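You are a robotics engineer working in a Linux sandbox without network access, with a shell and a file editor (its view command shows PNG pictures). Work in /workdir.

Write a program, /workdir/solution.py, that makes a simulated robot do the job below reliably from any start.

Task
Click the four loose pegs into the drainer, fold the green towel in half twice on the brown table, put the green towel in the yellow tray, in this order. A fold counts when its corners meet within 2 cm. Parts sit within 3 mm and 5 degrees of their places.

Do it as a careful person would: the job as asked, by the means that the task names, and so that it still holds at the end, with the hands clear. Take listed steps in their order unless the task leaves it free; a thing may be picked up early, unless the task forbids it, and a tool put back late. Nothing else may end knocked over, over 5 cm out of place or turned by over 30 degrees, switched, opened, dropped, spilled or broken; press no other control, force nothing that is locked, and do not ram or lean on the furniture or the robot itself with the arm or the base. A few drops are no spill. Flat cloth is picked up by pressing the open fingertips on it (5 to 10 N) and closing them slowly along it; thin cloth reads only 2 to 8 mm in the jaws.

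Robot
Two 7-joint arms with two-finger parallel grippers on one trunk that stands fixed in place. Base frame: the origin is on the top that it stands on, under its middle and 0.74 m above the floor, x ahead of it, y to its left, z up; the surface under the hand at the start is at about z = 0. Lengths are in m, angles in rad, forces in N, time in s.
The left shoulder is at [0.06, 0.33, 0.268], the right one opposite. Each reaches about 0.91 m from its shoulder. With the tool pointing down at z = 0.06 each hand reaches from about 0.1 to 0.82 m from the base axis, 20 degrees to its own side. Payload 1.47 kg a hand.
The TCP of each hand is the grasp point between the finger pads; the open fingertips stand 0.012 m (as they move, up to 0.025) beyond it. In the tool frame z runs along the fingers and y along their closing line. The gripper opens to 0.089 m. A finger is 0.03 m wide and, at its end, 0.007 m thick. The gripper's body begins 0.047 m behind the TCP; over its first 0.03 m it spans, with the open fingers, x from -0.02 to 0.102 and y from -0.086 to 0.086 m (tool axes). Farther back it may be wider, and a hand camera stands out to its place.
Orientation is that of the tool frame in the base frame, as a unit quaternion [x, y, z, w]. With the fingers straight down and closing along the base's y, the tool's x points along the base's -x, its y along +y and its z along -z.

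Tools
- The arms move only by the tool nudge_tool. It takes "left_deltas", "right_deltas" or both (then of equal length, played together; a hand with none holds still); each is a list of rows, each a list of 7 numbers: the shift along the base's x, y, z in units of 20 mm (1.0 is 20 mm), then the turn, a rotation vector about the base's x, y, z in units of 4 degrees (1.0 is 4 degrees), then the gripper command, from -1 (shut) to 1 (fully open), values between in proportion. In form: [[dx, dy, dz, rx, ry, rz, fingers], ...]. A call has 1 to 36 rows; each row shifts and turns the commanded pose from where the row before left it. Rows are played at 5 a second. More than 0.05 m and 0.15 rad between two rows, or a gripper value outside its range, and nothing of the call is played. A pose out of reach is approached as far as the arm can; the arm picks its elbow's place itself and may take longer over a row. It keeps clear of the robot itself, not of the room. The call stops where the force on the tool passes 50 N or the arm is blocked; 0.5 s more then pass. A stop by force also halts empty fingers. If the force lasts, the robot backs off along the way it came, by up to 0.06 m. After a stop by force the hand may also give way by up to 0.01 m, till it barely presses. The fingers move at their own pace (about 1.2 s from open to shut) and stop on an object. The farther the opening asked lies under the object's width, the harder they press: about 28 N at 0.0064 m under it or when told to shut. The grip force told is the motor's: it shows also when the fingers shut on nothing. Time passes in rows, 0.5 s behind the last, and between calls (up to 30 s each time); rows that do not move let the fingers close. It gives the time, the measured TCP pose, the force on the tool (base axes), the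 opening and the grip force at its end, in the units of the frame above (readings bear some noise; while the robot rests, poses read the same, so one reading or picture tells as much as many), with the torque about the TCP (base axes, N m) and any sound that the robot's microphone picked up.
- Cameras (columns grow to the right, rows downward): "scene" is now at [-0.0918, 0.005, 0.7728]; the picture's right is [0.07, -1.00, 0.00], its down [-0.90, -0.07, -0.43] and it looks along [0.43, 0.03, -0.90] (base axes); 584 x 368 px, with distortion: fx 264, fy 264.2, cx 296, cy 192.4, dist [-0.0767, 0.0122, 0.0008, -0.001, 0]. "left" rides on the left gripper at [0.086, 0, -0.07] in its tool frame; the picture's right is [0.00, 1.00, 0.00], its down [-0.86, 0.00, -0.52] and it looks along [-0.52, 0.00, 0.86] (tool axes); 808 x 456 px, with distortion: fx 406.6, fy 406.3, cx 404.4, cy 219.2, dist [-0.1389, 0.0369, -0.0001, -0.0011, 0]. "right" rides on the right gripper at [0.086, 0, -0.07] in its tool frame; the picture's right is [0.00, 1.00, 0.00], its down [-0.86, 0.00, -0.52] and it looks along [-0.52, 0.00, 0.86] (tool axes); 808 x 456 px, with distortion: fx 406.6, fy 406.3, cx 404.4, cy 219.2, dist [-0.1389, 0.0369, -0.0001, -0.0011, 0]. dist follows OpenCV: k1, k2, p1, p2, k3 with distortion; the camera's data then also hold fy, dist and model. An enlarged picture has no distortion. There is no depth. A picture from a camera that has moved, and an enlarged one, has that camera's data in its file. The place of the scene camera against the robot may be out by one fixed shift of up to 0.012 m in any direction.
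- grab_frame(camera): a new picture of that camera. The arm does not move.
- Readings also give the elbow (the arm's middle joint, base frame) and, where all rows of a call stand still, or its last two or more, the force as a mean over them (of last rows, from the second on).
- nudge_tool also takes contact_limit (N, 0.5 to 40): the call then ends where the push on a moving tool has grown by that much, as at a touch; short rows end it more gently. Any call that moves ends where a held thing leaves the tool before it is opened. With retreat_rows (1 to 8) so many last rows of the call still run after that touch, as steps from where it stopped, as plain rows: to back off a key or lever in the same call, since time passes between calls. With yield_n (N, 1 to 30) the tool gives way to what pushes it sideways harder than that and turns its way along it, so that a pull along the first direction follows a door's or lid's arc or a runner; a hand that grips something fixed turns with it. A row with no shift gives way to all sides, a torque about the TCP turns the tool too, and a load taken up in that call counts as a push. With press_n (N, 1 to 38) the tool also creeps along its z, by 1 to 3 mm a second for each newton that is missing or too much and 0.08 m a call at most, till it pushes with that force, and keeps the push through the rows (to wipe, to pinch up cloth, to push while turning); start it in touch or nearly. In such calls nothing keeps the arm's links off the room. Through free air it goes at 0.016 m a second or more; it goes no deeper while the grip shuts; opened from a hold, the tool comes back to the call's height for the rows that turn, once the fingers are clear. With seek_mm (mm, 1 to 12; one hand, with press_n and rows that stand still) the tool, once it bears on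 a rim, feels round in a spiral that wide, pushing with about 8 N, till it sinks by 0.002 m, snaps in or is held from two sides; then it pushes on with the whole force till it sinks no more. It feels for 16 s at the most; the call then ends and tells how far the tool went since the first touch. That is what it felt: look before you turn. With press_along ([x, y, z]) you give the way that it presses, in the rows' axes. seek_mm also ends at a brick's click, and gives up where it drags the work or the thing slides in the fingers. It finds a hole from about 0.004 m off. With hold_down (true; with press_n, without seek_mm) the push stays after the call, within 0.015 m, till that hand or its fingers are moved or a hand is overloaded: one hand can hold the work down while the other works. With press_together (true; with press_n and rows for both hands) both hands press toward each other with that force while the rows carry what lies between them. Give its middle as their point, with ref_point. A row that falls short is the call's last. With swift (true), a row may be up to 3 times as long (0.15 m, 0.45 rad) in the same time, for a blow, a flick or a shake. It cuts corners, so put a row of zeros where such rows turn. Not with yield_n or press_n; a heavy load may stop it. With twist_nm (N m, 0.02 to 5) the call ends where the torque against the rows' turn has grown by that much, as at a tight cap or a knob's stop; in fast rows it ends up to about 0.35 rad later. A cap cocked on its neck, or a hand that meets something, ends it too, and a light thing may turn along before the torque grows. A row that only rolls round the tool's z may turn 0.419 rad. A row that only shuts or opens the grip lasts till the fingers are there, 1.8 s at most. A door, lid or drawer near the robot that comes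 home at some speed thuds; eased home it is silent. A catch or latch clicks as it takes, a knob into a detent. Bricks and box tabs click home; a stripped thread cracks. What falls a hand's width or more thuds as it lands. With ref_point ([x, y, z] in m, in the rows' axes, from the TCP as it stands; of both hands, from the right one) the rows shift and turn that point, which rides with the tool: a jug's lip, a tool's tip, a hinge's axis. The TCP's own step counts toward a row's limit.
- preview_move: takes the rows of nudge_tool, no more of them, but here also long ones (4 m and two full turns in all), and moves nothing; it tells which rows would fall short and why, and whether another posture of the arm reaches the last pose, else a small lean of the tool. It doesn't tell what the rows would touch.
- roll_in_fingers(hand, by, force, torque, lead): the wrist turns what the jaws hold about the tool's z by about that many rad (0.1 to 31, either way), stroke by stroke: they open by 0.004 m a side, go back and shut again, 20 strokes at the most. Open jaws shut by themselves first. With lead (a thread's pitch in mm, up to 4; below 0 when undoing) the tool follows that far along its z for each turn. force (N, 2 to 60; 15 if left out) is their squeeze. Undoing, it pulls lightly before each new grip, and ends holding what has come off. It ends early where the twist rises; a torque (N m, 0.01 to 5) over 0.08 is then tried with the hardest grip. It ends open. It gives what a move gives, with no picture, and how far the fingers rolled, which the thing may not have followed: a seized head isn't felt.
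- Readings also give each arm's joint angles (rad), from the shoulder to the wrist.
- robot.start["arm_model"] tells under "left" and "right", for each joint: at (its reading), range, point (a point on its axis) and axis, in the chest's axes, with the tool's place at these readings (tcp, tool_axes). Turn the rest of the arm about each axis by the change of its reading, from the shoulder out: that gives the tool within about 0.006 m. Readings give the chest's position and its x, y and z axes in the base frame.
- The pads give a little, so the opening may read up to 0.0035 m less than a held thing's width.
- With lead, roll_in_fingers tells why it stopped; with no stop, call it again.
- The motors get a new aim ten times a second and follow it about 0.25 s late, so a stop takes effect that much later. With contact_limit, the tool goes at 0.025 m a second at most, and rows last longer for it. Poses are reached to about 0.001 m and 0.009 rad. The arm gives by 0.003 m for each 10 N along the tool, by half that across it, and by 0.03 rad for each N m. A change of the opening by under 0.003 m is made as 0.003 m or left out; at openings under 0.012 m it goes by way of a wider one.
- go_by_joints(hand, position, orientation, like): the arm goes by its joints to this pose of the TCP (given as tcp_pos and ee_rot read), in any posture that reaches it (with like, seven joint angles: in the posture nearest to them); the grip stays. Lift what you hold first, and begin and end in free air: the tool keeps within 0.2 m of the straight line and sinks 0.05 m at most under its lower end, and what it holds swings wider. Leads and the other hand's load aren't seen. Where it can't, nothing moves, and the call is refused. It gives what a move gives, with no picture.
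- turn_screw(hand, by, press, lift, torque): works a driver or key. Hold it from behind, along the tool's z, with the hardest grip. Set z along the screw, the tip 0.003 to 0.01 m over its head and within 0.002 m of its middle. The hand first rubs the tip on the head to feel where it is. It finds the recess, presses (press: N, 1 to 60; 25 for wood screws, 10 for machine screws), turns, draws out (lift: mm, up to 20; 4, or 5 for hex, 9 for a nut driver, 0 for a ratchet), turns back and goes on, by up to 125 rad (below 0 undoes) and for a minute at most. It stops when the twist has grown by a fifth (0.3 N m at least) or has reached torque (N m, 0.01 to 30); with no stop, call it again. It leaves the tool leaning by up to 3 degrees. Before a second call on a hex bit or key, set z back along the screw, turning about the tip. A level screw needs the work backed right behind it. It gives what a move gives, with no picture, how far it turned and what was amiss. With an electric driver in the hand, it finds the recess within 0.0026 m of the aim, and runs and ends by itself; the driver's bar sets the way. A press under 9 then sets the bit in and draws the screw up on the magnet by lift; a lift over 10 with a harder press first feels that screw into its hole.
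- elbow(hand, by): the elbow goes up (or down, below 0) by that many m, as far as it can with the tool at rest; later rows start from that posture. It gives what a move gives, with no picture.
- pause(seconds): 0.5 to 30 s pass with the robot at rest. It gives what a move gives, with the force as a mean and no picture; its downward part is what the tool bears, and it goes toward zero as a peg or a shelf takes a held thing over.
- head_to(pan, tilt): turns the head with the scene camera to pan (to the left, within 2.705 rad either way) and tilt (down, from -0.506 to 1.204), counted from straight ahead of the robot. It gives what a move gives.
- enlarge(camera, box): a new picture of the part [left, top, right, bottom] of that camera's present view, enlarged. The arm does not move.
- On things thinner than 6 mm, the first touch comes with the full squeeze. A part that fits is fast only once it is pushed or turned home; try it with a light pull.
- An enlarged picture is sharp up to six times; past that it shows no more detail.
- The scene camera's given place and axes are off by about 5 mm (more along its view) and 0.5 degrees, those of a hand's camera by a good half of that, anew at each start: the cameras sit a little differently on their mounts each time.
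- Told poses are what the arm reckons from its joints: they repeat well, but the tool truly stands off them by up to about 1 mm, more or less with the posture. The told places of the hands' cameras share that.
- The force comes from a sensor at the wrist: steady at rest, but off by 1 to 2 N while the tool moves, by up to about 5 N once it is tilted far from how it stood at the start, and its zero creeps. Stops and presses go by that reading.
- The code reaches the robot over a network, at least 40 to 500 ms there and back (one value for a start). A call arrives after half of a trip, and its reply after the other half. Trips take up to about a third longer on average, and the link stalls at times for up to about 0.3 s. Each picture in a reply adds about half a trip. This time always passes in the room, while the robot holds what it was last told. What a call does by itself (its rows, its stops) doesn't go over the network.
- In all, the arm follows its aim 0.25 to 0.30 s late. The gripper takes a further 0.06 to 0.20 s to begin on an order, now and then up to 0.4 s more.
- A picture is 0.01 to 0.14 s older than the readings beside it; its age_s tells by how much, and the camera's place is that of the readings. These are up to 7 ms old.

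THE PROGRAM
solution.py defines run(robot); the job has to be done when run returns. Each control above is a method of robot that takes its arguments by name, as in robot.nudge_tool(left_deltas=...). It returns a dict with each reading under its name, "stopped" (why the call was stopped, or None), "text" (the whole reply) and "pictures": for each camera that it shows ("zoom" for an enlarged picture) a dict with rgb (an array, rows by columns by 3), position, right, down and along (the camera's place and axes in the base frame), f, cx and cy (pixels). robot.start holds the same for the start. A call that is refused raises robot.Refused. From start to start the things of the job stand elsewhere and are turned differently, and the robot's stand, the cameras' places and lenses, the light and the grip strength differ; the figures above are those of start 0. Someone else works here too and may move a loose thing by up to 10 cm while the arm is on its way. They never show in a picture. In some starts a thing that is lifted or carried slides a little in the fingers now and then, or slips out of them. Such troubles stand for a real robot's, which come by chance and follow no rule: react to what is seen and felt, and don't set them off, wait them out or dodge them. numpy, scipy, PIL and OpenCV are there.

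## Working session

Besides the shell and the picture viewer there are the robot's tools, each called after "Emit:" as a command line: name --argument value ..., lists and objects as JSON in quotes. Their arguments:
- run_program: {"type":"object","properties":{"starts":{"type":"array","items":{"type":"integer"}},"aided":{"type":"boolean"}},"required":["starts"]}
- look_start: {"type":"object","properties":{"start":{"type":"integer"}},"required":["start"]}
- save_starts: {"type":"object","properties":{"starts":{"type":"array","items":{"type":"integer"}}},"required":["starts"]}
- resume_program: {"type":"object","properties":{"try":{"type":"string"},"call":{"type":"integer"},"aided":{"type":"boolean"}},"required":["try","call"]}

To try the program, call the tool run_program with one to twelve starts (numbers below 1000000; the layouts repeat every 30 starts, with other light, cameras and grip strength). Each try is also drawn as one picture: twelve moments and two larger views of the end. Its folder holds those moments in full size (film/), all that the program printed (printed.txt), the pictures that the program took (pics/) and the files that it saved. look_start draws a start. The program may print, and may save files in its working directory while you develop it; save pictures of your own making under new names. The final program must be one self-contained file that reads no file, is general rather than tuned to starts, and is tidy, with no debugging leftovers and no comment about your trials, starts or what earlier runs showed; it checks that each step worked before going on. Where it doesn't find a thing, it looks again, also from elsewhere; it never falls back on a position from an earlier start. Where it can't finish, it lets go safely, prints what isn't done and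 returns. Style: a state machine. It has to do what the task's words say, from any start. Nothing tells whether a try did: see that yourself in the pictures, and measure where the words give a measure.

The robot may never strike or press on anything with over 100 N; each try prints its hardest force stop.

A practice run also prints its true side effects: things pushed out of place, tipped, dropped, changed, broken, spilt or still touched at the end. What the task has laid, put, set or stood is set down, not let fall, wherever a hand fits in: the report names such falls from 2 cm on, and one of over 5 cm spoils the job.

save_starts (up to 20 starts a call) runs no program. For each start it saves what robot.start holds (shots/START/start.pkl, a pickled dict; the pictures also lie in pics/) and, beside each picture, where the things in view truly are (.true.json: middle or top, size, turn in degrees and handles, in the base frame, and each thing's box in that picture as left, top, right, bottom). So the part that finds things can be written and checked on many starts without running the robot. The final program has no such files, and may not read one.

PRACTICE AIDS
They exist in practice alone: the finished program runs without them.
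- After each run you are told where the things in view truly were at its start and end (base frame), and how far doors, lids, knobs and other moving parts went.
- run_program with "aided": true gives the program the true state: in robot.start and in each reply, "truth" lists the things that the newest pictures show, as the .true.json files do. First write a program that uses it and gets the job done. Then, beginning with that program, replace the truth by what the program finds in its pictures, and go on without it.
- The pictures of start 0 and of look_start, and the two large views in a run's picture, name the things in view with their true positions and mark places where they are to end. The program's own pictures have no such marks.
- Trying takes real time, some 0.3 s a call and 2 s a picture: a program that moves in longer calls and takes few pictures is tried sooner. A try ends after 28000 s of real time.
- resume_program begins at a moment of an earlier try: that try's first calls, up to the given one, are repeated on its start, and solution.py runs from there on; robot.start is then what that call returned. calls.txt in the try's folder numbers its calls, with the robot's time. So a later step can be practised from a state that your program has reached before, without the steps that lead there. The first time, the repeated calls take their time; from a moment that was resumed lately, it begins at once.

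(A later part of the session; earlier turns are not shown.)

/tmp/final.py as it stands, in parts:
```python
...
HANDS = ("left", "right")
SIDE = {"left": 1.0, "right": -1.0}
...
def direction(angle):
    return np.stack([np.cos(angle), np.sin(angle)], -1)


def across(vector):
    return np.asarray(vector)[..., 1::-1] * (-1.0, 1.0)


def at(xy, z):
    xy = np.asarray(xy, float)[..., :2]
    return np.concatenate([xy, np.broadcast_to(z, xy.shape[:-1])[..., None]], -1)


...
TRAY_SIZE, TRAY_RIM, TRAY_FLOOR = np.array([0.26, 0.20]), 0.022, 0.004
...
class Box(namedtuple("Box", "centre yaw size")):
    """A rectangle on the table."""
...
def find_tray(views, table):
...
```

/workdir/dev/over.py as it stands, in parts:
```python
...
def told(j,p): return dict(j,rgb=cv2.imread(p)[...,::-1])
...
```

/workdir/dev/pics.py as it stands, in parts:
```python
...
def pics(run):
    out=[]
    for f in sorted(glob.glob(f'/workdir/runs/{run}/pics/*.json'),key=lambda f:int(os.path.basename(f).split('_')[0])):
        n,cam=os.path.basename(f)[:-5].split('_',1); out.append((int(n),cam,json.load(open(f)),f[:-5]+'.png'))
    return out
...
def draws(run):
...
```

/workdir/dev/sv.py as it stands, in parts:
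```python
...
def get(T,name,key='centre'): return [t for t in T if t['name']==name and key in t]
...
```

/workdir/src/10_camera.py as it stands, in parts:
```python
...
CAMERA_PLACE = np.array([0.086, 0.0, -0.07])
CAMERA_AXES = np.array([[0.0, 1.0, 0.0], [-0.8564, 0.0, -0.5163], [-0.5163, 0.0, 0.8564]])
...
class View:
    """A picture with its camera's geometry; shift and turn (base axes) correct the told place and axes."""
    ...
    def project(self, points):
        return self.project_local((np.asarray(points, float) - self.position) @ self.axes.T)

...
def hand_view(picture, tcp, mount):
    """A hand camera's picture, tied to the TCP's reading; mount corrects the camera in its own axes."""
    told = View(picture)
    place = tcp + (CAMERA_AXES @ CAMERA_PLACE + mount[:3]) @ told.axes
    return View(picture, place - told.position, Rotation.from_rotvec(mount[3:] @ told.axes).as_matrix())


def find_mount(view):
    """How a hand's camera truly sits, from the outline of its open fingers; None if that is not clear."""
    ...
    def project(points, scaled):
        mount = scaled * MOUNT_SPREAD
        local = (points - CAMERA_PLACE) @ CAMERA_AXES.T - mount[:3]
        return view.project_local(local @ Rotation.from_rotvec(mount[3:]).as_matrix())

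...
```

View /workdir/view/a.png

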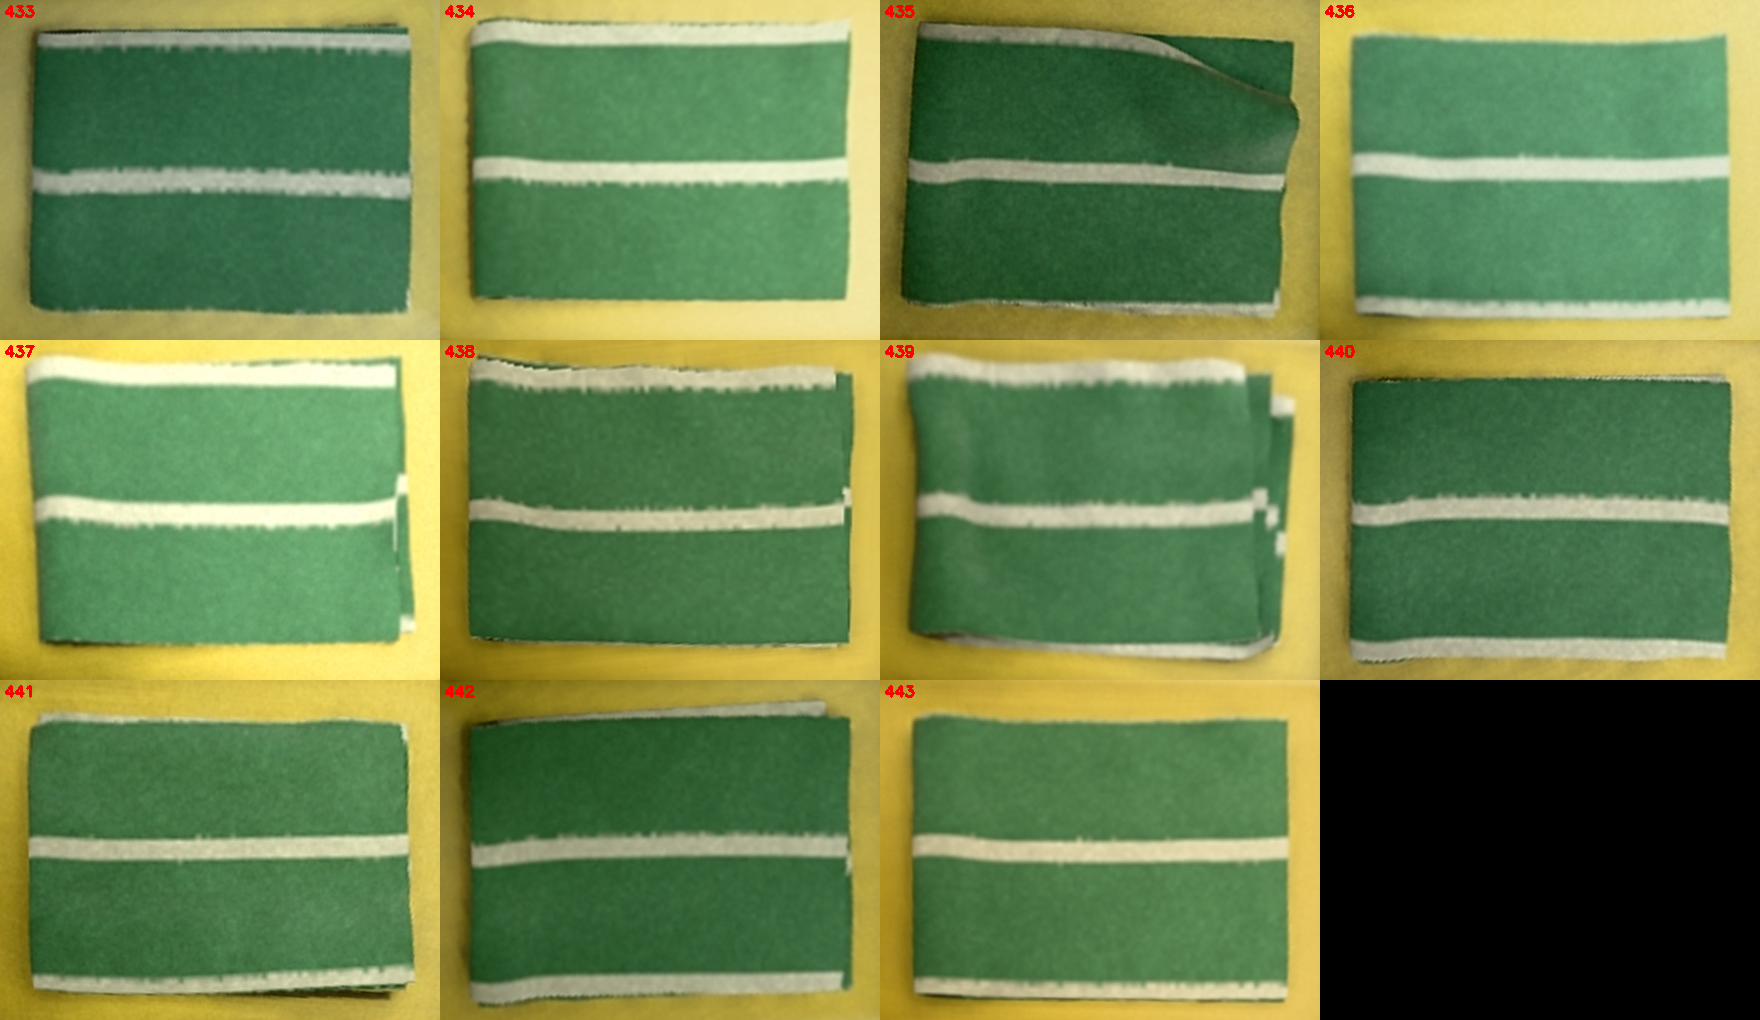

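```bash
cd /workdir/dev; export PYTHONPATH=.:$PYTHONPATH; cat > over3.py <<'E'
from over import *
import pickle,sys
from multiprocessing import Pool
def work(run):
    P,G=draws(run); mount={}
    for n,cam,j,p in P[3:12]:
        if cam in HANDS and cam not in mount:
            m=find_mount(View(told(j,p)))
            if m is not None: mount[cam]=m
    def hv(i):
        n,cam,j,p=P[i]; pic=told(j,p); v=View(pic); tcp=v.position-(CAMERA_AXES@CAMERA_PLACE)@v.axes
        return hand_view(pic,tcp,mount.get(cam,np.zeros(6)))
    table=Box(np.array([.2,0]),0,np.array([1.,2.])); out=[]
    for g in G:
        hand=P[g[0]][1]; tray=find_tray([hv(g[0]-5)],table)
        if tray is None: continue
        out.append((run,hand,tuple(tray),g,[P[i][0]-P[g[-1]][0] for i in range(g[-1]+1,min(g[-1]+9,len(P)))]))
    return run,mount,out
if __name__=='__main__':
    with Pool(6) as p: R=p.map(work,[f'074_start{s}' for s in range(432,444)])
    pickle.dump(R,open('/tmp/draws.pkl','wb'))
    for run,m,o in R: print(run,list(m),[(x[1],len(x[3]),x[4][:4]) for x in o])
E
time timeout 500 python over3.py; nproc; cat ../src/10_camera.py | head -120
```

```text
074_start432 ['right'] [('left', 5, [11, 13, 15, 19]), ('left', 5, [11, 13, 15, 19]), ('left', 4, [10, 12, 14, 18])]
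074_start433 ['left', 'right'] [('right', 2, [7, 10, 20, 30])]
074_start434 ['left', 'right'] [('left', 4, [7, 10, 30, 32]), ('left', 4, [7, 10, 21, 31])]
074_start435 ['right', 'left'] [('right', 2, [7, 10, 30, 32]), ('right', 4, [7, 10, 20, 23])]
074_start436 ['left', 'right'] [('left', 4, [11, 13, 15, 19]), ('left', 4, [7, 10, 20, 23])]
074_start437 ['left', 'right'] [('left', 2, [7, 11, 21, 24])]
074_start438 ['left', 'right'] [('left', 4, [7, 11, 21, 24])]
074_start439 ['left', 'right'] [('left', 5, [11, 13, 15, 20]), ('left', 3, [11, 13, 15, 19]), ('left', 4, [11, 13, 15, 19]), ('left', 4, [10, 12, 14, 18]), ('left', 4, [11, 13, 15, 19]), ('left', 3, [7, 10, 20, 23])]
074_start440 ['left', 'right'] [('right', 2, [7, 10, 21, 30])]
074_start441 ['left', 'right'] [('left', 5, [11, 13, 15, 19]), ('left', 3, [8, 11, 21, 30])]
074_start442 ['left', 'right'] [('right', 3, [7, 10, 21, 31])]
074_start443 ['right'] [('left', 3, [10, 13, 15, 19]), ('left', 1, [7, 10, 27, 29]), ('left', 2, [7, 10, 21, 30])]
2
# ---------------------------------------------------------------- cameras
CAMERA_PLACE = np.array([0.086, 0.0, -0.07])
CAMERA_AXES = np.array([[0.0, 1.0, 0.0], [-0.8564, 0.0, -0.5163], [-0.5163, 0.0, 0.8564]])
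MOUNT_SPREAD = np.array([0.0016, 0.0016, 0.004, 0.004, 0.004, 0.004])
# Edges of a fully open finger as its camera sees them (tool axes), with the number of points taken on each.
FINGER_EDGES = (((0.015, 0.0521, -0.002), (0.015, 0.0521, 0.0087), 8),
                ((0.015, 0.0511, 0.0107), (0.015, 0.0481, 0.0107), 4),
                ((0.011, 0.0445, 0.0105), (-0.011, 0.0445, 0.0105), 10),
                ((-0.0145, 0.0445, 0.0065), (-0.0145, 0.0445, -0.016), 10))


class View:
    """A picture with its camera's geometry; shift and turn (base axes) correct the told place and axes."""

    def __init__(self, picture, shift=0.0, turn=np.eye(3)):
        self.rgb = np.ascontiguousarray(picture["rgb"], np.uint8)
        self.shift, self.turn = shift, turn
        self.axes = np.array([picture[key] for key in ("right", "down", "along")], float) @ turn.T
        self.position = np.array(picture["position"], float) + shift
        self.focal = np.array([picture["f"], picture.get("fy", picture["f"])], float)
        self.centre = np.array([picture["cx"], picture["cy"]], float)
        self.dist = np.array(picture.get("dist", np.zeros(5)), float)
        self.size = np.array(self.rgb.shape[1::-1])

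    def _distort(self, xy):
        k1, k2, p1, p2, k3 = self.dist
        x, y = xy[..., 0], xy[..., 1]
        r2 = np.minimum(x * x + y * y, 3.0)
        gain = 1 + r2 * (k1 + r2 * (k2 + r2 * k3))
        return np.stack([x * gain + 2 * p1 * x * y + p2 * (r2 + 2 * x * x),
                         y * gain + p1 * (r2 + 2 * y * y) + 2 * p2 * x * y], -1)

    def project_local(self, local):
        """The pixels of points given in the camera's own axes."""
        depth = np.maximum(local[..., 2:], 1e-4)
        return self._distort(local[..., :2] / depth) * self.focal + self.centre

    def project(self, points):
        return self.project_local((np.asarray(points, float) - self.position) @ self.axes.T)

    def shows(self, pixels, margin=0.0):
        return np.all((pixels >= margin) & (pixels <= self.size - 1 - margin), -1)

    def sample(self, image, points, outside=0.0):
        return sample(image, self.project(points), outside)

    @cached_property
    def colours(self):
        """Red, green and blue, lightly smoothed."""
        return cv2.split(cv2.GaussianBlur(self.rgb.astype(np.float32), (0, 0), 0.8))

    @cached_property
    def edge_tensor(self):
        tones = [16 * np.sqrt(plane + 4) for plane in self.colours]
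        du = [cv2.Sobel(plane, -1, 1, 0, scale=0.125) for plane in tones]
        dv = [cv2.Sobel(plane, -1, 0, 1, scale=0.125) for plane in tones]
        return cv2.merge([sum(a * b for a, b in zip(*pair)) for pair in ((du, du), (du, dv), (dv, dv))])

    def edge_match(self, points, tangents):
        """From -1 to 1 for each point of an outline: how well the picture shows an edge that runs its way."""
        pixels = self.project(points)
        run = self.project(points + 1e-3 * tangents) - pixels
        u, v = np.moveaxis(run / (np.linalg.norm(run, axis=-1, keepdims=True) + 1e-9), -1, 0)
        uu, uv, vv = np.moveaxis(sample(self.edge_tensor, pixels), -1, 0)
        along = np.maximum(uu * u * u + 2 * uv * u * v + vv * v * v, 0)
        over, along = np.sqrt(np.maximum(uu + vv - along, 0)), np.sqrt(along)
        return (over - along) / (over + along + 7.0)


def hand_view(picture, tcp, mount):
    """A hand camera's picture, tied to the TCP's reading; mount corrects the camera in its own axes."""
    told = View(picture)
    place = tcp + (CAMERA_AXES @ CAMERA_PLACE + mount[:3]) @ told.axes
    return View(picture, place - told.position, Rotation.from_rotvec(mount[3:] @ told.axes).as_matrix())


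def find_mount(view):
    """How a hand's camera truly sits, from the outline of its open fingers; None if that is not clear."""
    starts, ways, sides = (np.array(part) for part in zip(*[
        ((np.add(a, share * np.subtract(b, a))) * (1, side, 1), np.subtract(b, a) * (1, side, 1), side)
        for side in (-1, 1) for a, b, count in FINGER_EDGES for share in np.linspace(0, 1, count)]))

    def project(points, scaled):
        mount = scaled * MOUNT_SPREAD
        local = (points - CAMERA_PLACE) @ CAMERA_AXES.T - mount[:3]
        return view.project_local(local @ Rotation.from_rotvec(mount[3:]).as_matrix())

    pixels = project(starts, np.zeros(6))
    tangents = project(starts + 0.01 * ways, np.zeros(6)) - pixels
    normals = tangents[:, ::-1] * (-1, 1) * (sides / np.linalg.norm(tangents, axis=1))[:, None]
    grey = cv2.GaussianBlur(view.rgb.mean(2).astype(np.float32), (0, 0), 1.0)

    def rise(image, places):
        return sample(image, places + normals) - sample(image, places - normals)

    shifts = np.array(list(itertools.product(range(-30, 31), repeat=2)))[:, None]
    votes = np.clip(rise(np.log(grey + 25), pixels + shifts), -0.1, 0.15)
    for side in (-1, 1):
        pixels[sides == side] += shifts[votes[:, sides == side].sum(1).argmax(), 0]
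    steps = np.arange(-4, 4.01, 0.1)[:, None] * np.ones(len(pixels))
    for _ in range(3):
        rises = rise(grey, pixels + steps[..., None] * normals)
        edges = pixels + np.average(steps, 0, np.maximum(rises - 0.5 * rises.max(0), 1e-9))[:, None] * normals
        clear = rises.max(0) > 3
        fit = optimize.least_squares(lambda m: np.r_[((project(starts, m) - edges) * normals).sum(1)[clear] / 0.6, m],
                                     np.zeros(6), loss="soft_l1")
        pixels = project(starts, fit.x)
    good = np.sum(np.abs(fit.fun[:-6]) < 1.5) > 0.62 * len(clear) and np.abs(fit.x).max() < 4.5
    return fit.x * MOUNT_SPREAD if good else None


def sample(image, pixels, outside=0.0):
    """Bilinear values of an image at any array of pixels."""
    flat = np.clip(pixels, -1e4, 1e4).reshape(-1, 2).astype(np.float32)
    count = len(flat)
    flat = np.resize(flat, (-(-count // 1024), 1024, 2))
    values = cv2.remap(image, flat, None, cv2.INTER_LINEAR, borderValue=(outside,) * 4)
    return values.reshape((-1,) + image.shape[2:])[:count].reshape(pixels.shape[:-1] + image.shape[2:])


real	0m3.854s
user	0m6.836s
sys	0m0.459s
```

```bash
cd /workdir/dev; export PYTHONPATH=.:$PYTHONPATH; cat > over4.py <<'E'
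from over import *
import pickle
R=pickle.load(open('/tmp/draws.pkl','rb')); rows=[]
def groups():
  for run,mount,out in R:
    P=pics(run)
    def hv(i):
        n,cam,j,p=P[i]; pic=told(j,p); v=View(pic); tcp=v.position-(CAMERA_AXES@CAMERA_PLACE)@v.axes
        return hand_view(pic,tcp,mount.get(cam,np.zeros(6)))
    for _,hand,t,g,nxt in out:
        t=Box(*t); toward=direction(t.yaw)*np.sign(direction(t.yaw)[1])*-SIDE[hand]; along=across(toward)*np.sign(across(toward)[0])
        yield run,hand,t,toward,along,[hv(i) for i in g],nxt[0]>=10,(hv(g[-1]+2) if nxt[0]<10 else None)
if __name__=='__main__':
  it=[]
  for run,hand,t,toward,along,vs,off,after in groups():
    c=t.centre+.13*toward-.1*along
    a,b=np.meshgrid(np.arange(-.045,.015,.0003),np.arange(.085,-.008,-.0003))
    v=vs[-2] if off else vs[-1]
    px=v.project(at(c+a[...,None]*toward+b[...,None]*along,TRAY_RIM)).astype(np.float32)
    im=cv2.remap(np.ascontiguousarray(v.rgb[...,::-1]),px[...,0],px[...,1],cv2.INTER_CUBIC)
    im[::4,150]=(0,0,255); im[283,::4]=(0,0,255)
    cv2.putText(im,run[9:]+(' before off' if off else ''),(4,16),0,.5,(0,0,255),2); it.append(im)
  it+=[it[0]*0]*(-len(it)%9)
  cv2.imwrite('/workdir/view/a.png',np.vstack([np.hstack(it[k:k+9]) for k in range(0,len(it),9)]))
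E
time timeout 500 python over4.py
```

```text
real	0m1.745s
user	0m1.863s
sys	0m0.061s
```

View /workdir/view/a.png

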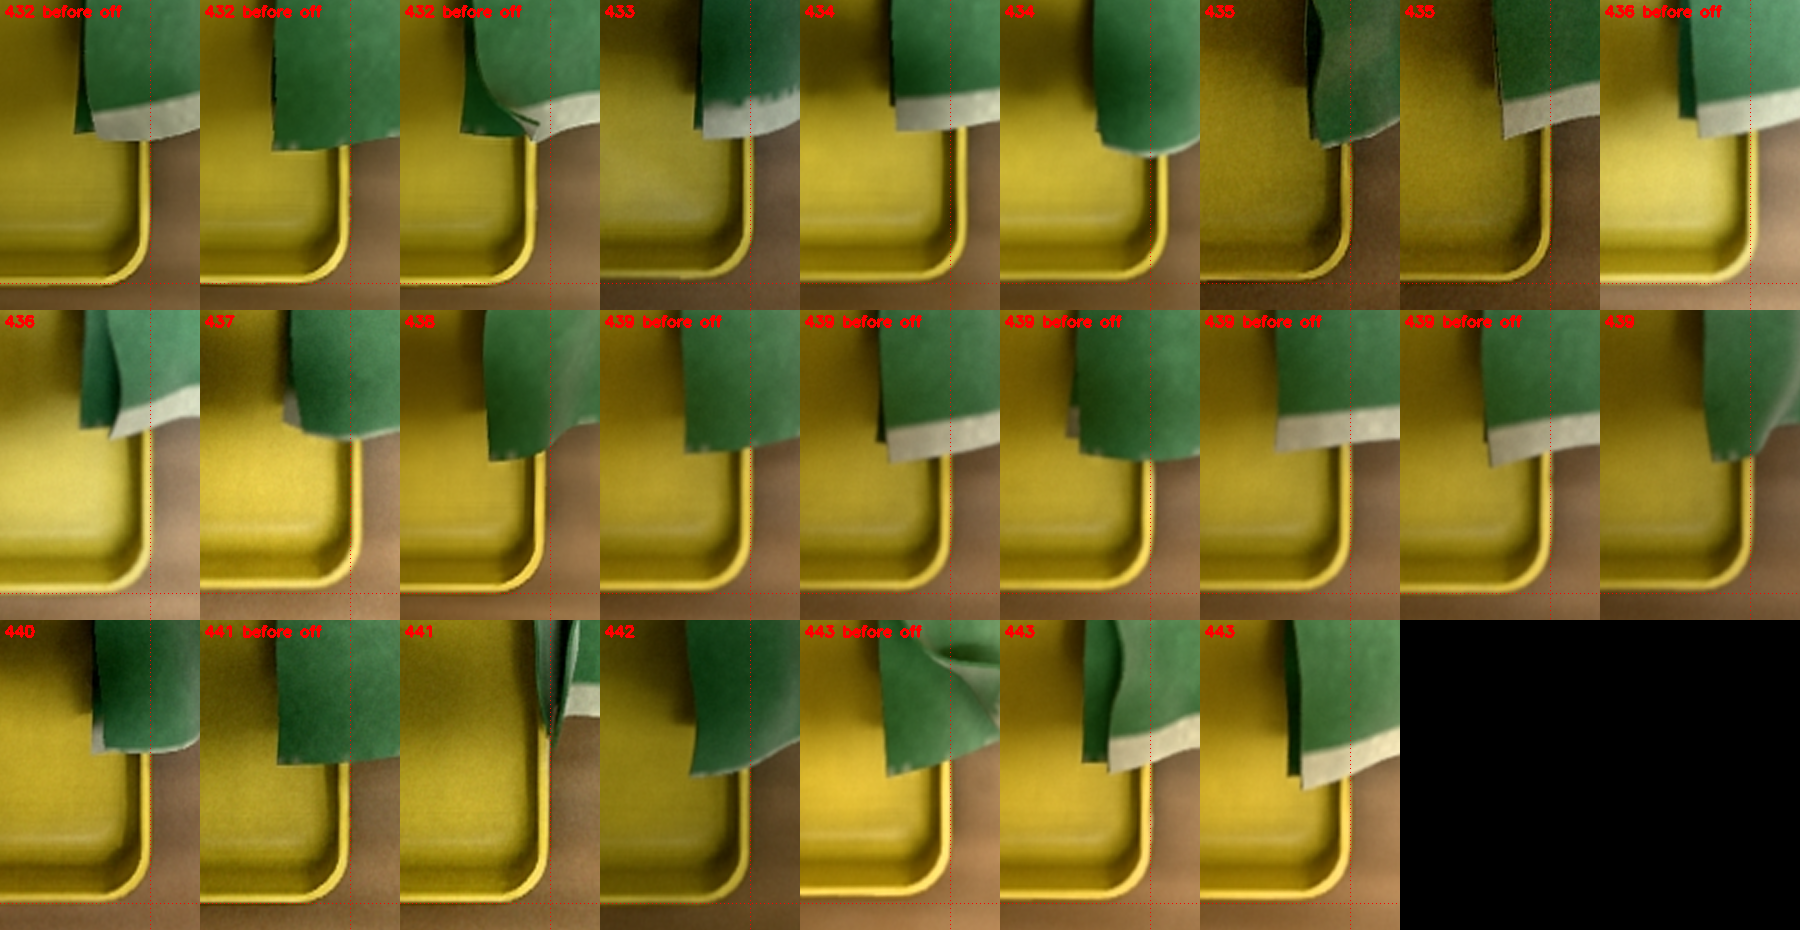

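```bash
cd /workdir; grep -l "not neatly folded\|does not lie in the tray" runs/*/printed.txt runs/*/log.txt 2>/dev/null | head -20; for f in $(grep -l "not neatly folded\|does not lie in the tray" runs/*/printed.txt); do echo $f; tail -4 $f; done; cat src/60_spread.py
```

```text
runs/064_start255/printed.txt
runs/065_start275/printed.txt
runs/066_start309/printed.txt
runs/066_start310/printed.txt
runs/066_start317/printed.txt
runs/069_start380/printed.txt
runs/073_start423/printed.txt
runs/064_start255/log.txt
runs/065_start275/log.txt
runs/066_start309/log.txt
runs/066_start310/log.txt
runs/066_start317/log.txt
runs/069_start380/log.txt
runs/073_start423/log.txt
runs/064_start255/printed.txt
setback: the towel in the tray is not neatly folded
setback: the towel's tail could not be pinched
setback: the towel's tail could not be pinched
not done: the towel does not lie folded twice in the tray
runs/065_start275/printed.txt
setback: the towel in the tray is not neatly folded
not done: the towel does not lie folded twice in the tray
runs/066_start309/printed.txt
setback: the towel in the tray is not neatly folded
not done: the towel does not lie folded twice in the tray
runs/066_start310/printed.txt
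setback: the towel in the tray is not neatly folded
not done: the towel does not lie folded twice in the tray
runs/066_start317/printed.txt
setback: the towel in the tray is not neatly folded
not done: the towel does not lie folded twice in the tray
runs/069_start380/printed.txt
setback: the towel in the tray is not neatly folded
not done: the towel does not lie folded twice in the tray
runs/073_start423/printed.txt
setback: the towel in the tray is not neatly folded
done
# ---------------------------------------------------------------- the job: spreading the towel
WORKTOP = ((-0.05, -0.75), (0.66, 0.75))
HOVER_Z = 0.12
HANDS_APART = 0.235         # the room that one hand needs beside the other
ASTRIDE = 0.044             # the opening from which a ridge is pinched up
NEARLY_SHUT = 0.007         # the opening at which the outer layers of a bunch can still slide out
ONE_LAYER = (0.0018, 0.003)     # the openings that a ridge of one layer gives
BUNCH = 0.005               # a wider opening means a bunch, which stays twisted for as long as it is held
HEAP_AREA = 0.03            # a towel that covers less than this has nothing but bunches to be taken by
CORNER_GAP = 0.008          # a corner that ends farther than this from where it should is turned over
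NOSE_TURN = np.radians(40)  # between a long edge and a ridge that points at its corner
IRON_INSIDE, IRON_STROKE = 0.058, 0.07
# Trailing the towel from one hand: ahead of the patch's far edge, from its middle toward the hand's own side, height.
LANE = ((-0.03, -0.23, 0.435), (-0.12, -0.09, 0.39), (-0.15, 0.245, 0.19))
LANE_DOWN = (-0.15, 0.15, 0.05)
# Trailing the towel from both hands: ahead of the patch's far edge, and above the height where it touches down.
SPREADING = ((0.09, 0.02), (0.0, -0.03), (-0.13, -0.11), (-0.18, -0.15), (-0.2, -0.18))


def footprint(xy, az):
    """The middles and radii of discs that cover a hand as seen from above."""
    middles = Box(xy, az, None).place([(0.0, 0.0), (0.0, 0.035), (0.0, -0.035), (0.08, 0.0)])
    return middles, np.array([0.05, 0.035, 0.035, 0.03])


class Spreader(RoomMaker):
    """The states that get the crumpled towel flat, by moving one hand after the other to its free corners."""

    def __init__(self, robot):
        super().__init__(robot)
        self.holder = None                              # the hand that took the towel last
        self.by_long_edge = False                       # whether the hands hold the two ends of a long edge
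        self.left_at = None                             # where a hand let go of a part that is best not taken again
        self.facing = dict.fromkeys(HANDS, True)        # whether a hand's camera is on the towel's side of its grip
        self.missing = dict.fromkeys(HANDS, np.inf)     # how much of the corner by a hand's grip is turned over

    def on_hem(self, hand):
        """Whether the hand took the towel at a short edge."""
        return np.isfinite(self.missing[hand])

    def turned(self, hand, place, turn, slant=0.0):
        """The hand at a place, its ridge pointing toward the other hand as far as turn allows, and back by slant."""
        az = -SIDE[hand] * (slant + (turn if self.facing[hand] else -np.pi / 2))
        return easy(hand, place, np.clip(az, *(radial(hand, place) + np.radians([-155, 155]))))

    def abreast(self, ahead, span, z):
        """Both hands side by side, turned toward each other as far as there is room between them."""
        share, ahead = np.interp(span, (0.17, 0.26), (0, 1)), min(ahead, 0.52 - self.far)
        poses = {hand: self.turned(hand, self.spot(ahead, SIDE[hand] * span / 2, z), share * np.pi / 2,
                                   share * NOSE_TURN * (self.by_long_edge and not self.on_hem(hand))) for hand in HANDS}
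        return {hand: tips_at(pose) for hand, pose in poses.items()}

    def together(self, *stages, **options):
        """Moves both hands in step; each stage holds a pose for each of them."""
        self.arms.raise_elbows()
        return self.arms.travel({hand: [stage[hand] for stage in stages] for hand in HANDS}, **options)

    def span(self):
        return distance(*(self.arms.place(hand) for hand in HANDS))

    def zoom_in(self, low, high):
        """The towel within these bounds, as the head sees it."""
        bounds = at(list(itertools.product(*zip(low, high))), 0.0)
        return Cloth(self.arms.enlarge("scene", self.head_view, bounds, 4), low, high)

    def from_above(self, hand, middle=None):
        """The towel round a place, or on the patch, as an empty hand sees it from high above."""
        middle = self.spot(-0.11, 0.0, 0.0)[:2] if middle is None else middle
        place = np.array([np.clip(middle[0] + 0.12, 0.3, 0.48), middle[1] + 0.07 * SIDE[hand], 0.4])
        self.move_over({hand: Pose(place - at(0.2 * easy(hand, place).lean, 0.0), 0.0)})
        front = min(middle[0] + 0.26, self.table.centre[0] + TABLE_SIZE[0] / 2 + 0.02)
        return Cloth(self.arms.look(hand), middle - (0.3, 0.36), (front, middle[1] + 0.36))

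    def find_towel(self):
        """The towel wherever on the table it lies: found by the head or by looking round, then seen from above."""
        self.park(*HANDS)
        cloth = self.zoom_in(*WORKTOP)
        if cloth.area < 0.004:
            cloth = max((Cloth(view, *WORKTOP, 0.003) for view in self.look_round()), key=lambda seen: seen.area)
            self.park(*HANDS)
        if cloth.area >= 0.004:
            middle = (cloth.outline.min(0) + cloth.outline.max(0)) / 2
            cloth = self.from_above("left" if middle[1] > 0 else "right", middle)
            self.park(*HANDS)
        if cloth.area < 0.004:
            raise Setback("the towel was not found")
        return cloth

    # pinching
    def hand_fits(self, hand, xy, az, opening):
        """Whether the hand can stand on the table there."""
        frame, other = Box(xy, az, None), self.arms.pose(OTHER[hand])
        body = frame.place([(0.105, 0.025), (0.105, -0.025), (0.0, 0.07), (0.0, -0.07), (-0.04, 0.0)])
        tips = frame.place(list(itertools.product((-0.016, 0.016), np.linspace(-1, 1, 15) * (opening / 2 + 0.008))))
        (own, radii), (others, _) = footprint(xy, az), footprint(other.p[:2], other.az)
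        between = np.linalg.norm(own[:, None] - others, axis=-1) - radii[:, None] - radii
        return (0.215 < distance(xy, BASE[hand]) < 0.70 and abs(wrap(az - radial(hand, xy))) < np.radians(160)
                and self.has_room(body) and MAST.outside(body).min() > 0.02
                and between.min() > 0.03
                and np.linalg.norm(body - BASE[OTHER[hand]], axis=1).min() > 0.11
                and self.table.outside(tips).max() < 0.012 and np.abs(self.tray.outside(tips) + 0.002).min() > 0.004
                and min(box.outside(tips).min() for box in (self.block, self.drainer)) > 0.002)

    def ridge_pose(self, hand, ridge):
        """The hand astride a ridge, its camera on the towel's side if there is room; None if it does not fit."""
        return next((Pose(at(ridge.xy, TIPS), az) for az in (ridge.az, ridge.az + np.pi)
                     if self.hand_fits(hand, ridge.xy, az, ASTRIDE)), None)

    def holds(self, hand):
        return self.arms.asked[hand] <= NEARLY_SHUT and self.arms.opening(hand) > 0.0012

    def check_holds(self, *hands):
        if not all(self.holds(hand) for hand in hands):
            raise Slipped("the towel slipped out")

    def let_go(self, *hands):
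        """Opens the hands, and remembers where a bunch was left."""
        for hand in hands:
            if self.holds(hand) and self.arms.opening(hand) > BUNCH:
                self.left_at = self.arms.place(hand)[:2]
        self.arms.grip({hand: ASTRIDE for hand in hands})

    def touch_down(self, hand, pose, opening):
        """Lowers the fingertips until they touch."""
        self.arms.go(hand, raised(hand, pose, 0.09), pose._replace(p=at(pose.p, 0.05)), step=0.03, opening=opening)
        self.arms.go(hand, pose._replace(p=at(pose.p, 0.012)), contact_limit=4, slack=0.02)

    def nip(self, poses, opening=ASTRIDE):
        """Presses the open fingertips on the cloth and closes them slowly; tells whether they all hold it."""
        arms = self.arms
        for hand, pose in poses.items():
            self.touch_down(hand, pose, opening)
        felt = [arms.place(h)[2] for h in poses]
        arms.ease_fingers(dict.fromkeys(poses, np.zeros(2)), [*np.arange(opening, 0.0115, -0.004), NEARLY_SHUT],
                          press_n=10, press_along=[0, 0, -1])
        felt += [arms.opening(h) for h in poses]
        for rise in (0.004, 0.03, 0.04):
            with contextlib.suppress(Slipped):
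                arms.travel({hand: [arms.shifted(hand, rise * UP)] for hand in poses}, step=0.02, slack=0.02)
            felt += [arms.opening(h) for h in poses]
            if len(poses) > 1 or all(arms.opening(hand) < NEARLY_SHUT + 0.001 for hand in poses):
                break
        arms.grip(dict.fromkeys(poses, 0.0))
        note("nipped", list(poses), felt, "w", [arms.opening(h) for h in poses], [arms.place(h) for h in poses])
        return all(arms.opening(hand) > ONE_LAYER[0] for hand in poses)

    def iron(self, hand, square):
        """Pins the cloth behind a turned corner and strokes the other finger out over it; tells whether it could."""
        arms, inward = self.arms, direction(square.inward)
        xy = square.tip + IRON_INSIDE * inward
        crosswise = square.inward + np.array([-0.5, 0.5]) * np.pi
        for az in sorted(crosswise, key=lambda az: abs(wrap(az - arms.pose(hand).az))):
            if self.hand_fits(hand, xy - IRON_STROKE / 2 * inward, az, IRON_STROKE):
                pose = Pose(at(xy, TIPS), az, -np.radians(3) * inward)
                arms.go(hand, raised(hand, pose, arms.place(hand)[2]), opening=0.0, slack=0.02)
                arms.grip({hand: 0.0})
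                self.touch_down(hand, pose, 0.0)
                arms.ease_fingers({hand: inward}, np.linspace(0.0, IRON_STROKE, 20), press_n=7, press_along=[0, 0, -1])
                arms.go(hand, arms.shifted(hand, 0.02 * UP), step=0.01, slack=0.02)
                arms.go(hand, raised(hand, pose, HOVER_Z), step=0.03, slack=0.02)
                note("ironed", hand)
                return True
        return False

    def close_look(self, hand, cloth, corner, opening):
        """Hovers over a corner's ridge; gives the towel and that corner as seen from there, None if it isn't."""
        arms, pose = self.arms, self.ridge_pose(hand, cloth.ridge(corner))
        if pose is None:
            return cloth, None
        if distance(arms.place(hand)[:2], pose.p[:2]) > 0.06:
            self.move_over({hand: pose})
        arms.go(hand, raised(hand, pose, HOVER_Z), opening=opening, slack=0.02)
        cloth = cloth_near(arms.look(hand), corner.tip, 0.11)
        near = [seen for seen in cloth.corners()
                if distance(seen.tip, corner.tip) < 0.045 and abs(wrap(seen.inward - corner.inward)) < 1]
        corner = min(near, key=lambda seen: distance(seen.tip, corner.tip) + 0.01 * seen.angle, default=None)
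        note("corner", hand, corner and tuple(corner), corner and cloth.ridge(corner)[:2], corner and cloth.missing(cloth.ridge(corner)), true_near(corner))
        return cloth, corner

    def pinch(self, hand, cloth, corner, hem_only=False):
        """Pinches the towel near a corner after a close look at it, wider after a miss; tells whether it holds."""
        arms = self.arms
        for opening in (ASTRIDE, ASTRIDE + 0.008, ASTRIDE + 0.016):
            cloth, corner = self.close_look(hand, cloth, corner, opening)
            ridge = corner and cloth.ridge(corner)
            turned_over = ridge and CORNER_GAP < cloth.missing(ridge) < np.inf
            if turned_over and opening == ASTRIDE and self.iron(hand, ridge.square):
                cloth, corner = self.close_look(hand, cloth, corner, opening)
                ridge = corner and cloth.ridge(corner)
            pose = ridge and (ridge.square or not hem_only) and self.ridge_pose(hand, ridge)
            if not (pose and arms.reachable({hand: [raised(hand, pose, 0.08), pose]})):
                break
            if self.nip({hand: pose}, opening):
                self.holder, self.facing[hand], self.by_long_edge, self.left_at = hand, pose.az == ridge.az, False, None
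                self.missing[hand] = cloth.missing(ridge) + HEM_ALONG * (arms.opening(hand) > ONE_LAYER[1])
                return True
            self.let_go(hand)
        self.park(hand)
        return False

    def ear(self, cloth, picker, held):
        """A free corner within the picker's reach that a long edge, lying on top, joins to the place held; or None."""
        ears = []
        for corner in cloth.corners():
            ridge = cloth.hem_ridge(corner)
            if ridge and SIDE[picker] * (ridge.xy[1] - held[1]) > 0.18 and self.ridge_pose(picker, ridge):
                line = Box((ridge.xy + held) / 2, heading(held - ridge.xy), np.array([distance(ridge.xy, held), 0.09]))
                run, agreement = cloth.stripe_run(line)
                joined_up, aim = agreement * np.cos(2 * (run - line.yaw)), abs(wrap(ridge.az - line.yaw))
                note("ear", picker, corner.tip, line.size[0], joined_up, aim, true_near(corner))
                if 0.27 < line.size[0] < 0.39 and joined_up > 0.45 and aim < 0.35:
                    ears.append((joined_up - aim - 0.2 * corner.angle, corner))
        return max(ears, key=lambda ear: ear[0])[1] if ears else None

    def second_corner(self, cloth, picker, ridge):
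        """Another free corner on the picker's side of a ridge, not on the same short edge; or None."""
        for corner in cloth.corners():
            other = cloth.hem_ridge(corner)
            if (other and SIDE[picker] * (other.xy[1] - ridge.xy[1]) > 0.05 and abs(wrap(other.az - ridge.az)) > 1
                    and SIDE[picker] * (corner.tip[1] - self.mid) > HANDS_APART - PATCH[1] / 2
                    and self.ridge_pose(picker, other)):
                return corner
        return None

    def corner_choices(self, cloth, single):
        """Ways to take the towel, the most promising first.

        Each is a hand, its corner, a corner for the other hand or None, and whether a long edge joins the two."""
        choices = []
        for corner, hand in itertools.product(cloth.corners(), HANDS):
            ridge = cloth.ridge(corner)
            if not self.ridge_pose(hand, ridge):
                continue
            ear = None if single else self.ear(cloth, OTHER[hand], ridge.xy)
            second = ear or (self.second_corner(cloth, OTHER[hand], ridge) if ridge.square and not single else None)
            if ridge.square:
                outward = SIDE[hand] * across(direction(ridge.az)) @ (corner.tip - ridge.xy) > 0
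                merit = 3 + 8 * (corner.tip[0] - self.far) + (2.5 if ear else 1.5 if second else 0.6 * outward)
            else:
                merit = 4.3 if ear else 4 * distance(corner.tip, cloth.outline.mean(0))
            if self.left_at is not None:
                merit += 12 * distance(corner.tip, self.left_at)
            merit += 3 * SIDE[hand] * self.mid - 0.15 * corner.angle - 0.3 * distance(corner.tip, BASE[hand])
            choices.append((merit, hand, corner, second, bool(ear)))
        return [choice[1:] for choice in sorted(choices, key=lambda choice: -choice[0])]

    # states
    def take_corner(self, cloth, single=False):
        """Takes the towel, as it lies, by two free corners if it can, else by one corner, an end or its middle."""
        arms, choosy = self.arms, cloth.area > HEAP_AREA and self.left_at is None
        for hand, corner, second, long_edge in self.corner_choices(cloth, single)[:4]:
            if not self.pinch(hand, cloth, corner):
                continue
            if choosy and arms.opening(hand) > BUNCH:
                self.let_go(hand)
                return self.size_up
            if not (long_edge and arms.opening(hand) < BUNCH or second and self.on_hem(hand)):
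                return self.take_tail
            aside = HANDS_APART - SIDE[hand] * (arms.place(hand)[1] - second.tip[1])
            note("second", second.tip, long_edge, aside)
            if aside > 0:
                arms.go(hand, arms.shifted(hand, aside * np.array([-0.4, SIDE[hand], 0.0])), step=0.02, slack=0.02)
            if not self.pinch(OTHER[hand], cloth, second, hem_only=True):
                return self.take_tail
            self.by_long_edge = long_edge
            return self.open_up
        return self.take_middle(cloth)

    def take_middle(self, cloth):
        """Takes the towel wherever it is broad and a hand fits."""
        depth = cv2.distanceTransform(cloth.mask, cv2.DIST_L2, 3)
        for xy, hand in itertools.product(cloth.grid.place(peaks(depth, 10, 6)), HANDS):
            pose = self.ridge_pose(hand, Ridge(xy, radial(hand, xy)))
            if pose:
                self.move_over({hand: pose})
                if self.nip({hand: pose}, ASTRIDE + 0.016):
                    self.holder, self.facing[hand], self.missing[hand] = hand, True, np.inf
                    return self.take_tail
                self.let_go(hand)
                self.park(hand)
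        raise Setback("the towel could not be pinched")

    def in_lane(self, hand, ahead, along, z, turn=np.pi / 4):
        """A pose over the lane that crosses the patch toward the hand's own side; lower where it has to end early."""
        early = max(along + SIDE[hand] * self.mid - 0.485, 0.0)
        place = self.spot(ahead, (along - early) * SIDE[hand], max(z - early, min(z, 0.1)))
        place[1] = np.clip(place[1], BASE[hand][1] - 0.64, BASE[hand][1] + 0.64)
        return self.turned(hand, place, turn)

    def draw_out(self, end):
        """Lifts the towel by the one hand that holds it, and trails it on to the table along that hand's lane."""
        arms, hand = self.arms, self.holder
        self.park(OTHER[hand])
        start, lane = arms.pose(hand), [self.in_lane(hand, *point) for point in LANE[:-1]]
        arms.go(hand, easy(hand, at(start.p + (lane[0].p - start.p) / 3, max(start.p[2], 0.38)), start.az), step=0.025)
        self.check_holds(hand)
        arms.raise_elbows()
        arms.swing_to(hand, lane[0], step=0.03, slack=0.03)
        arms.raise_elbows()
        arms.go(hand, lane[1], self.in_lane(hand, *end, turn=0.0), step=0.03)

    def take_tail(self):
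        """The hanging towel ends in one of its corners: trails that on to the table and pinches it."""
        arms, holder, picker = self.arms, self.holder, OTHER[self.holder]
        self.draw_out(LANE[-1])
        self.check_holds(holder)
        cloth = self.from_above(picker)
        ends = [(SIDE[holder] * corner.tip[1] + 0.02 * corner.angle - 0.05 * bool(cloth.hem_ridge(corner)), corner)
                for corner in cloth.corners()]
        ends.sort(key=lambda end: end[0])
        if any(self.pinch(picker, cloth, corner) for rank, corner in ends[:3] if rank < ends[0][0] + 0.07):
            return self.open_up
        note("no tail")
        arms.go(holder, self.in_lane(holder, *LANE_DOWN, turn=0.0), step=0.03)
        self.let_go(holder)
        self.left_at = arms.place(holder)[:2]
        return self.size_up

    def trail(self, span):
        """Lets the towel down from both hands, drawing it toward the robot so that nothing is tucked under."""
        hang = np.interp(span, (0.17, 0.28), (0.335, 0.228))
        self.together(self.abreast(-0.03, span, hang + 0.07), self.abreast(SPREADING[0][0], span, hang + 0.055),
                      step=0.03)
        self.together(*(self.abreast(ahead, span, hang + rise) for ahead, rise in SPREADING), step=0.022, slack=0.02)

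    def open_up(self):
        """Draws the towel taut between both hands and trails it on to the patch.

        Held by opposite corners it then lies double, and the upper half's stripes lead to the hand that stays."""
        self.together(self.abreast(-0.06, np.clip(self.span(), 0.18, 0.26), 0.33), step=0.03)
        self.together(self.abreast(-0.06, 0.42, 0.33), contact_limit=2)
        note("stretch", self.span(), [self.arms.opening(h) for h in HANDS], self.facing, self.missing)
        self.check_holds(*HANDS)
        self.trail(self.span() - 0.008)
        self.check_holds(*HANDS)
        cloth = self.zoom_in(self.spot(-0.31, -0.29, 0.0)[:2], self.spot(0.1, 0.29, 0.0)[:2])
        run, _ = cloth.stripe_run(Box(self.spot(-0.12, 0.0, 0.0)[:2], 0.0, np.array([0.14, 0.3])))
        self.holder = "left" if run > np.pi / 2 else "right"
        note("tilt", np.degrees(run) - 90)
        if abs(run - np.pi / 2) > 0.1 and not self.by_long_edge:
            return self.take_ear
        self.let_go(*HANDS)
        return self.size_up

    def take_ear(self):
        """The other hand moves to the free corner that shares a long edge with the holder's."""
        holder, picker = self.holder, OTHER[self.holder]
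        self.let_go(picker)
        cloth = self.from_above(picker)
        ear = self.ear(cloth, picker, self.arms.place(holder)[:2])
        if ear and self.pinch(picker, cloth, ear, hem_only=True):
            self.by_long_edge = True
            return self.open_up
        self.let_go(holder)
        return self.size_up
```

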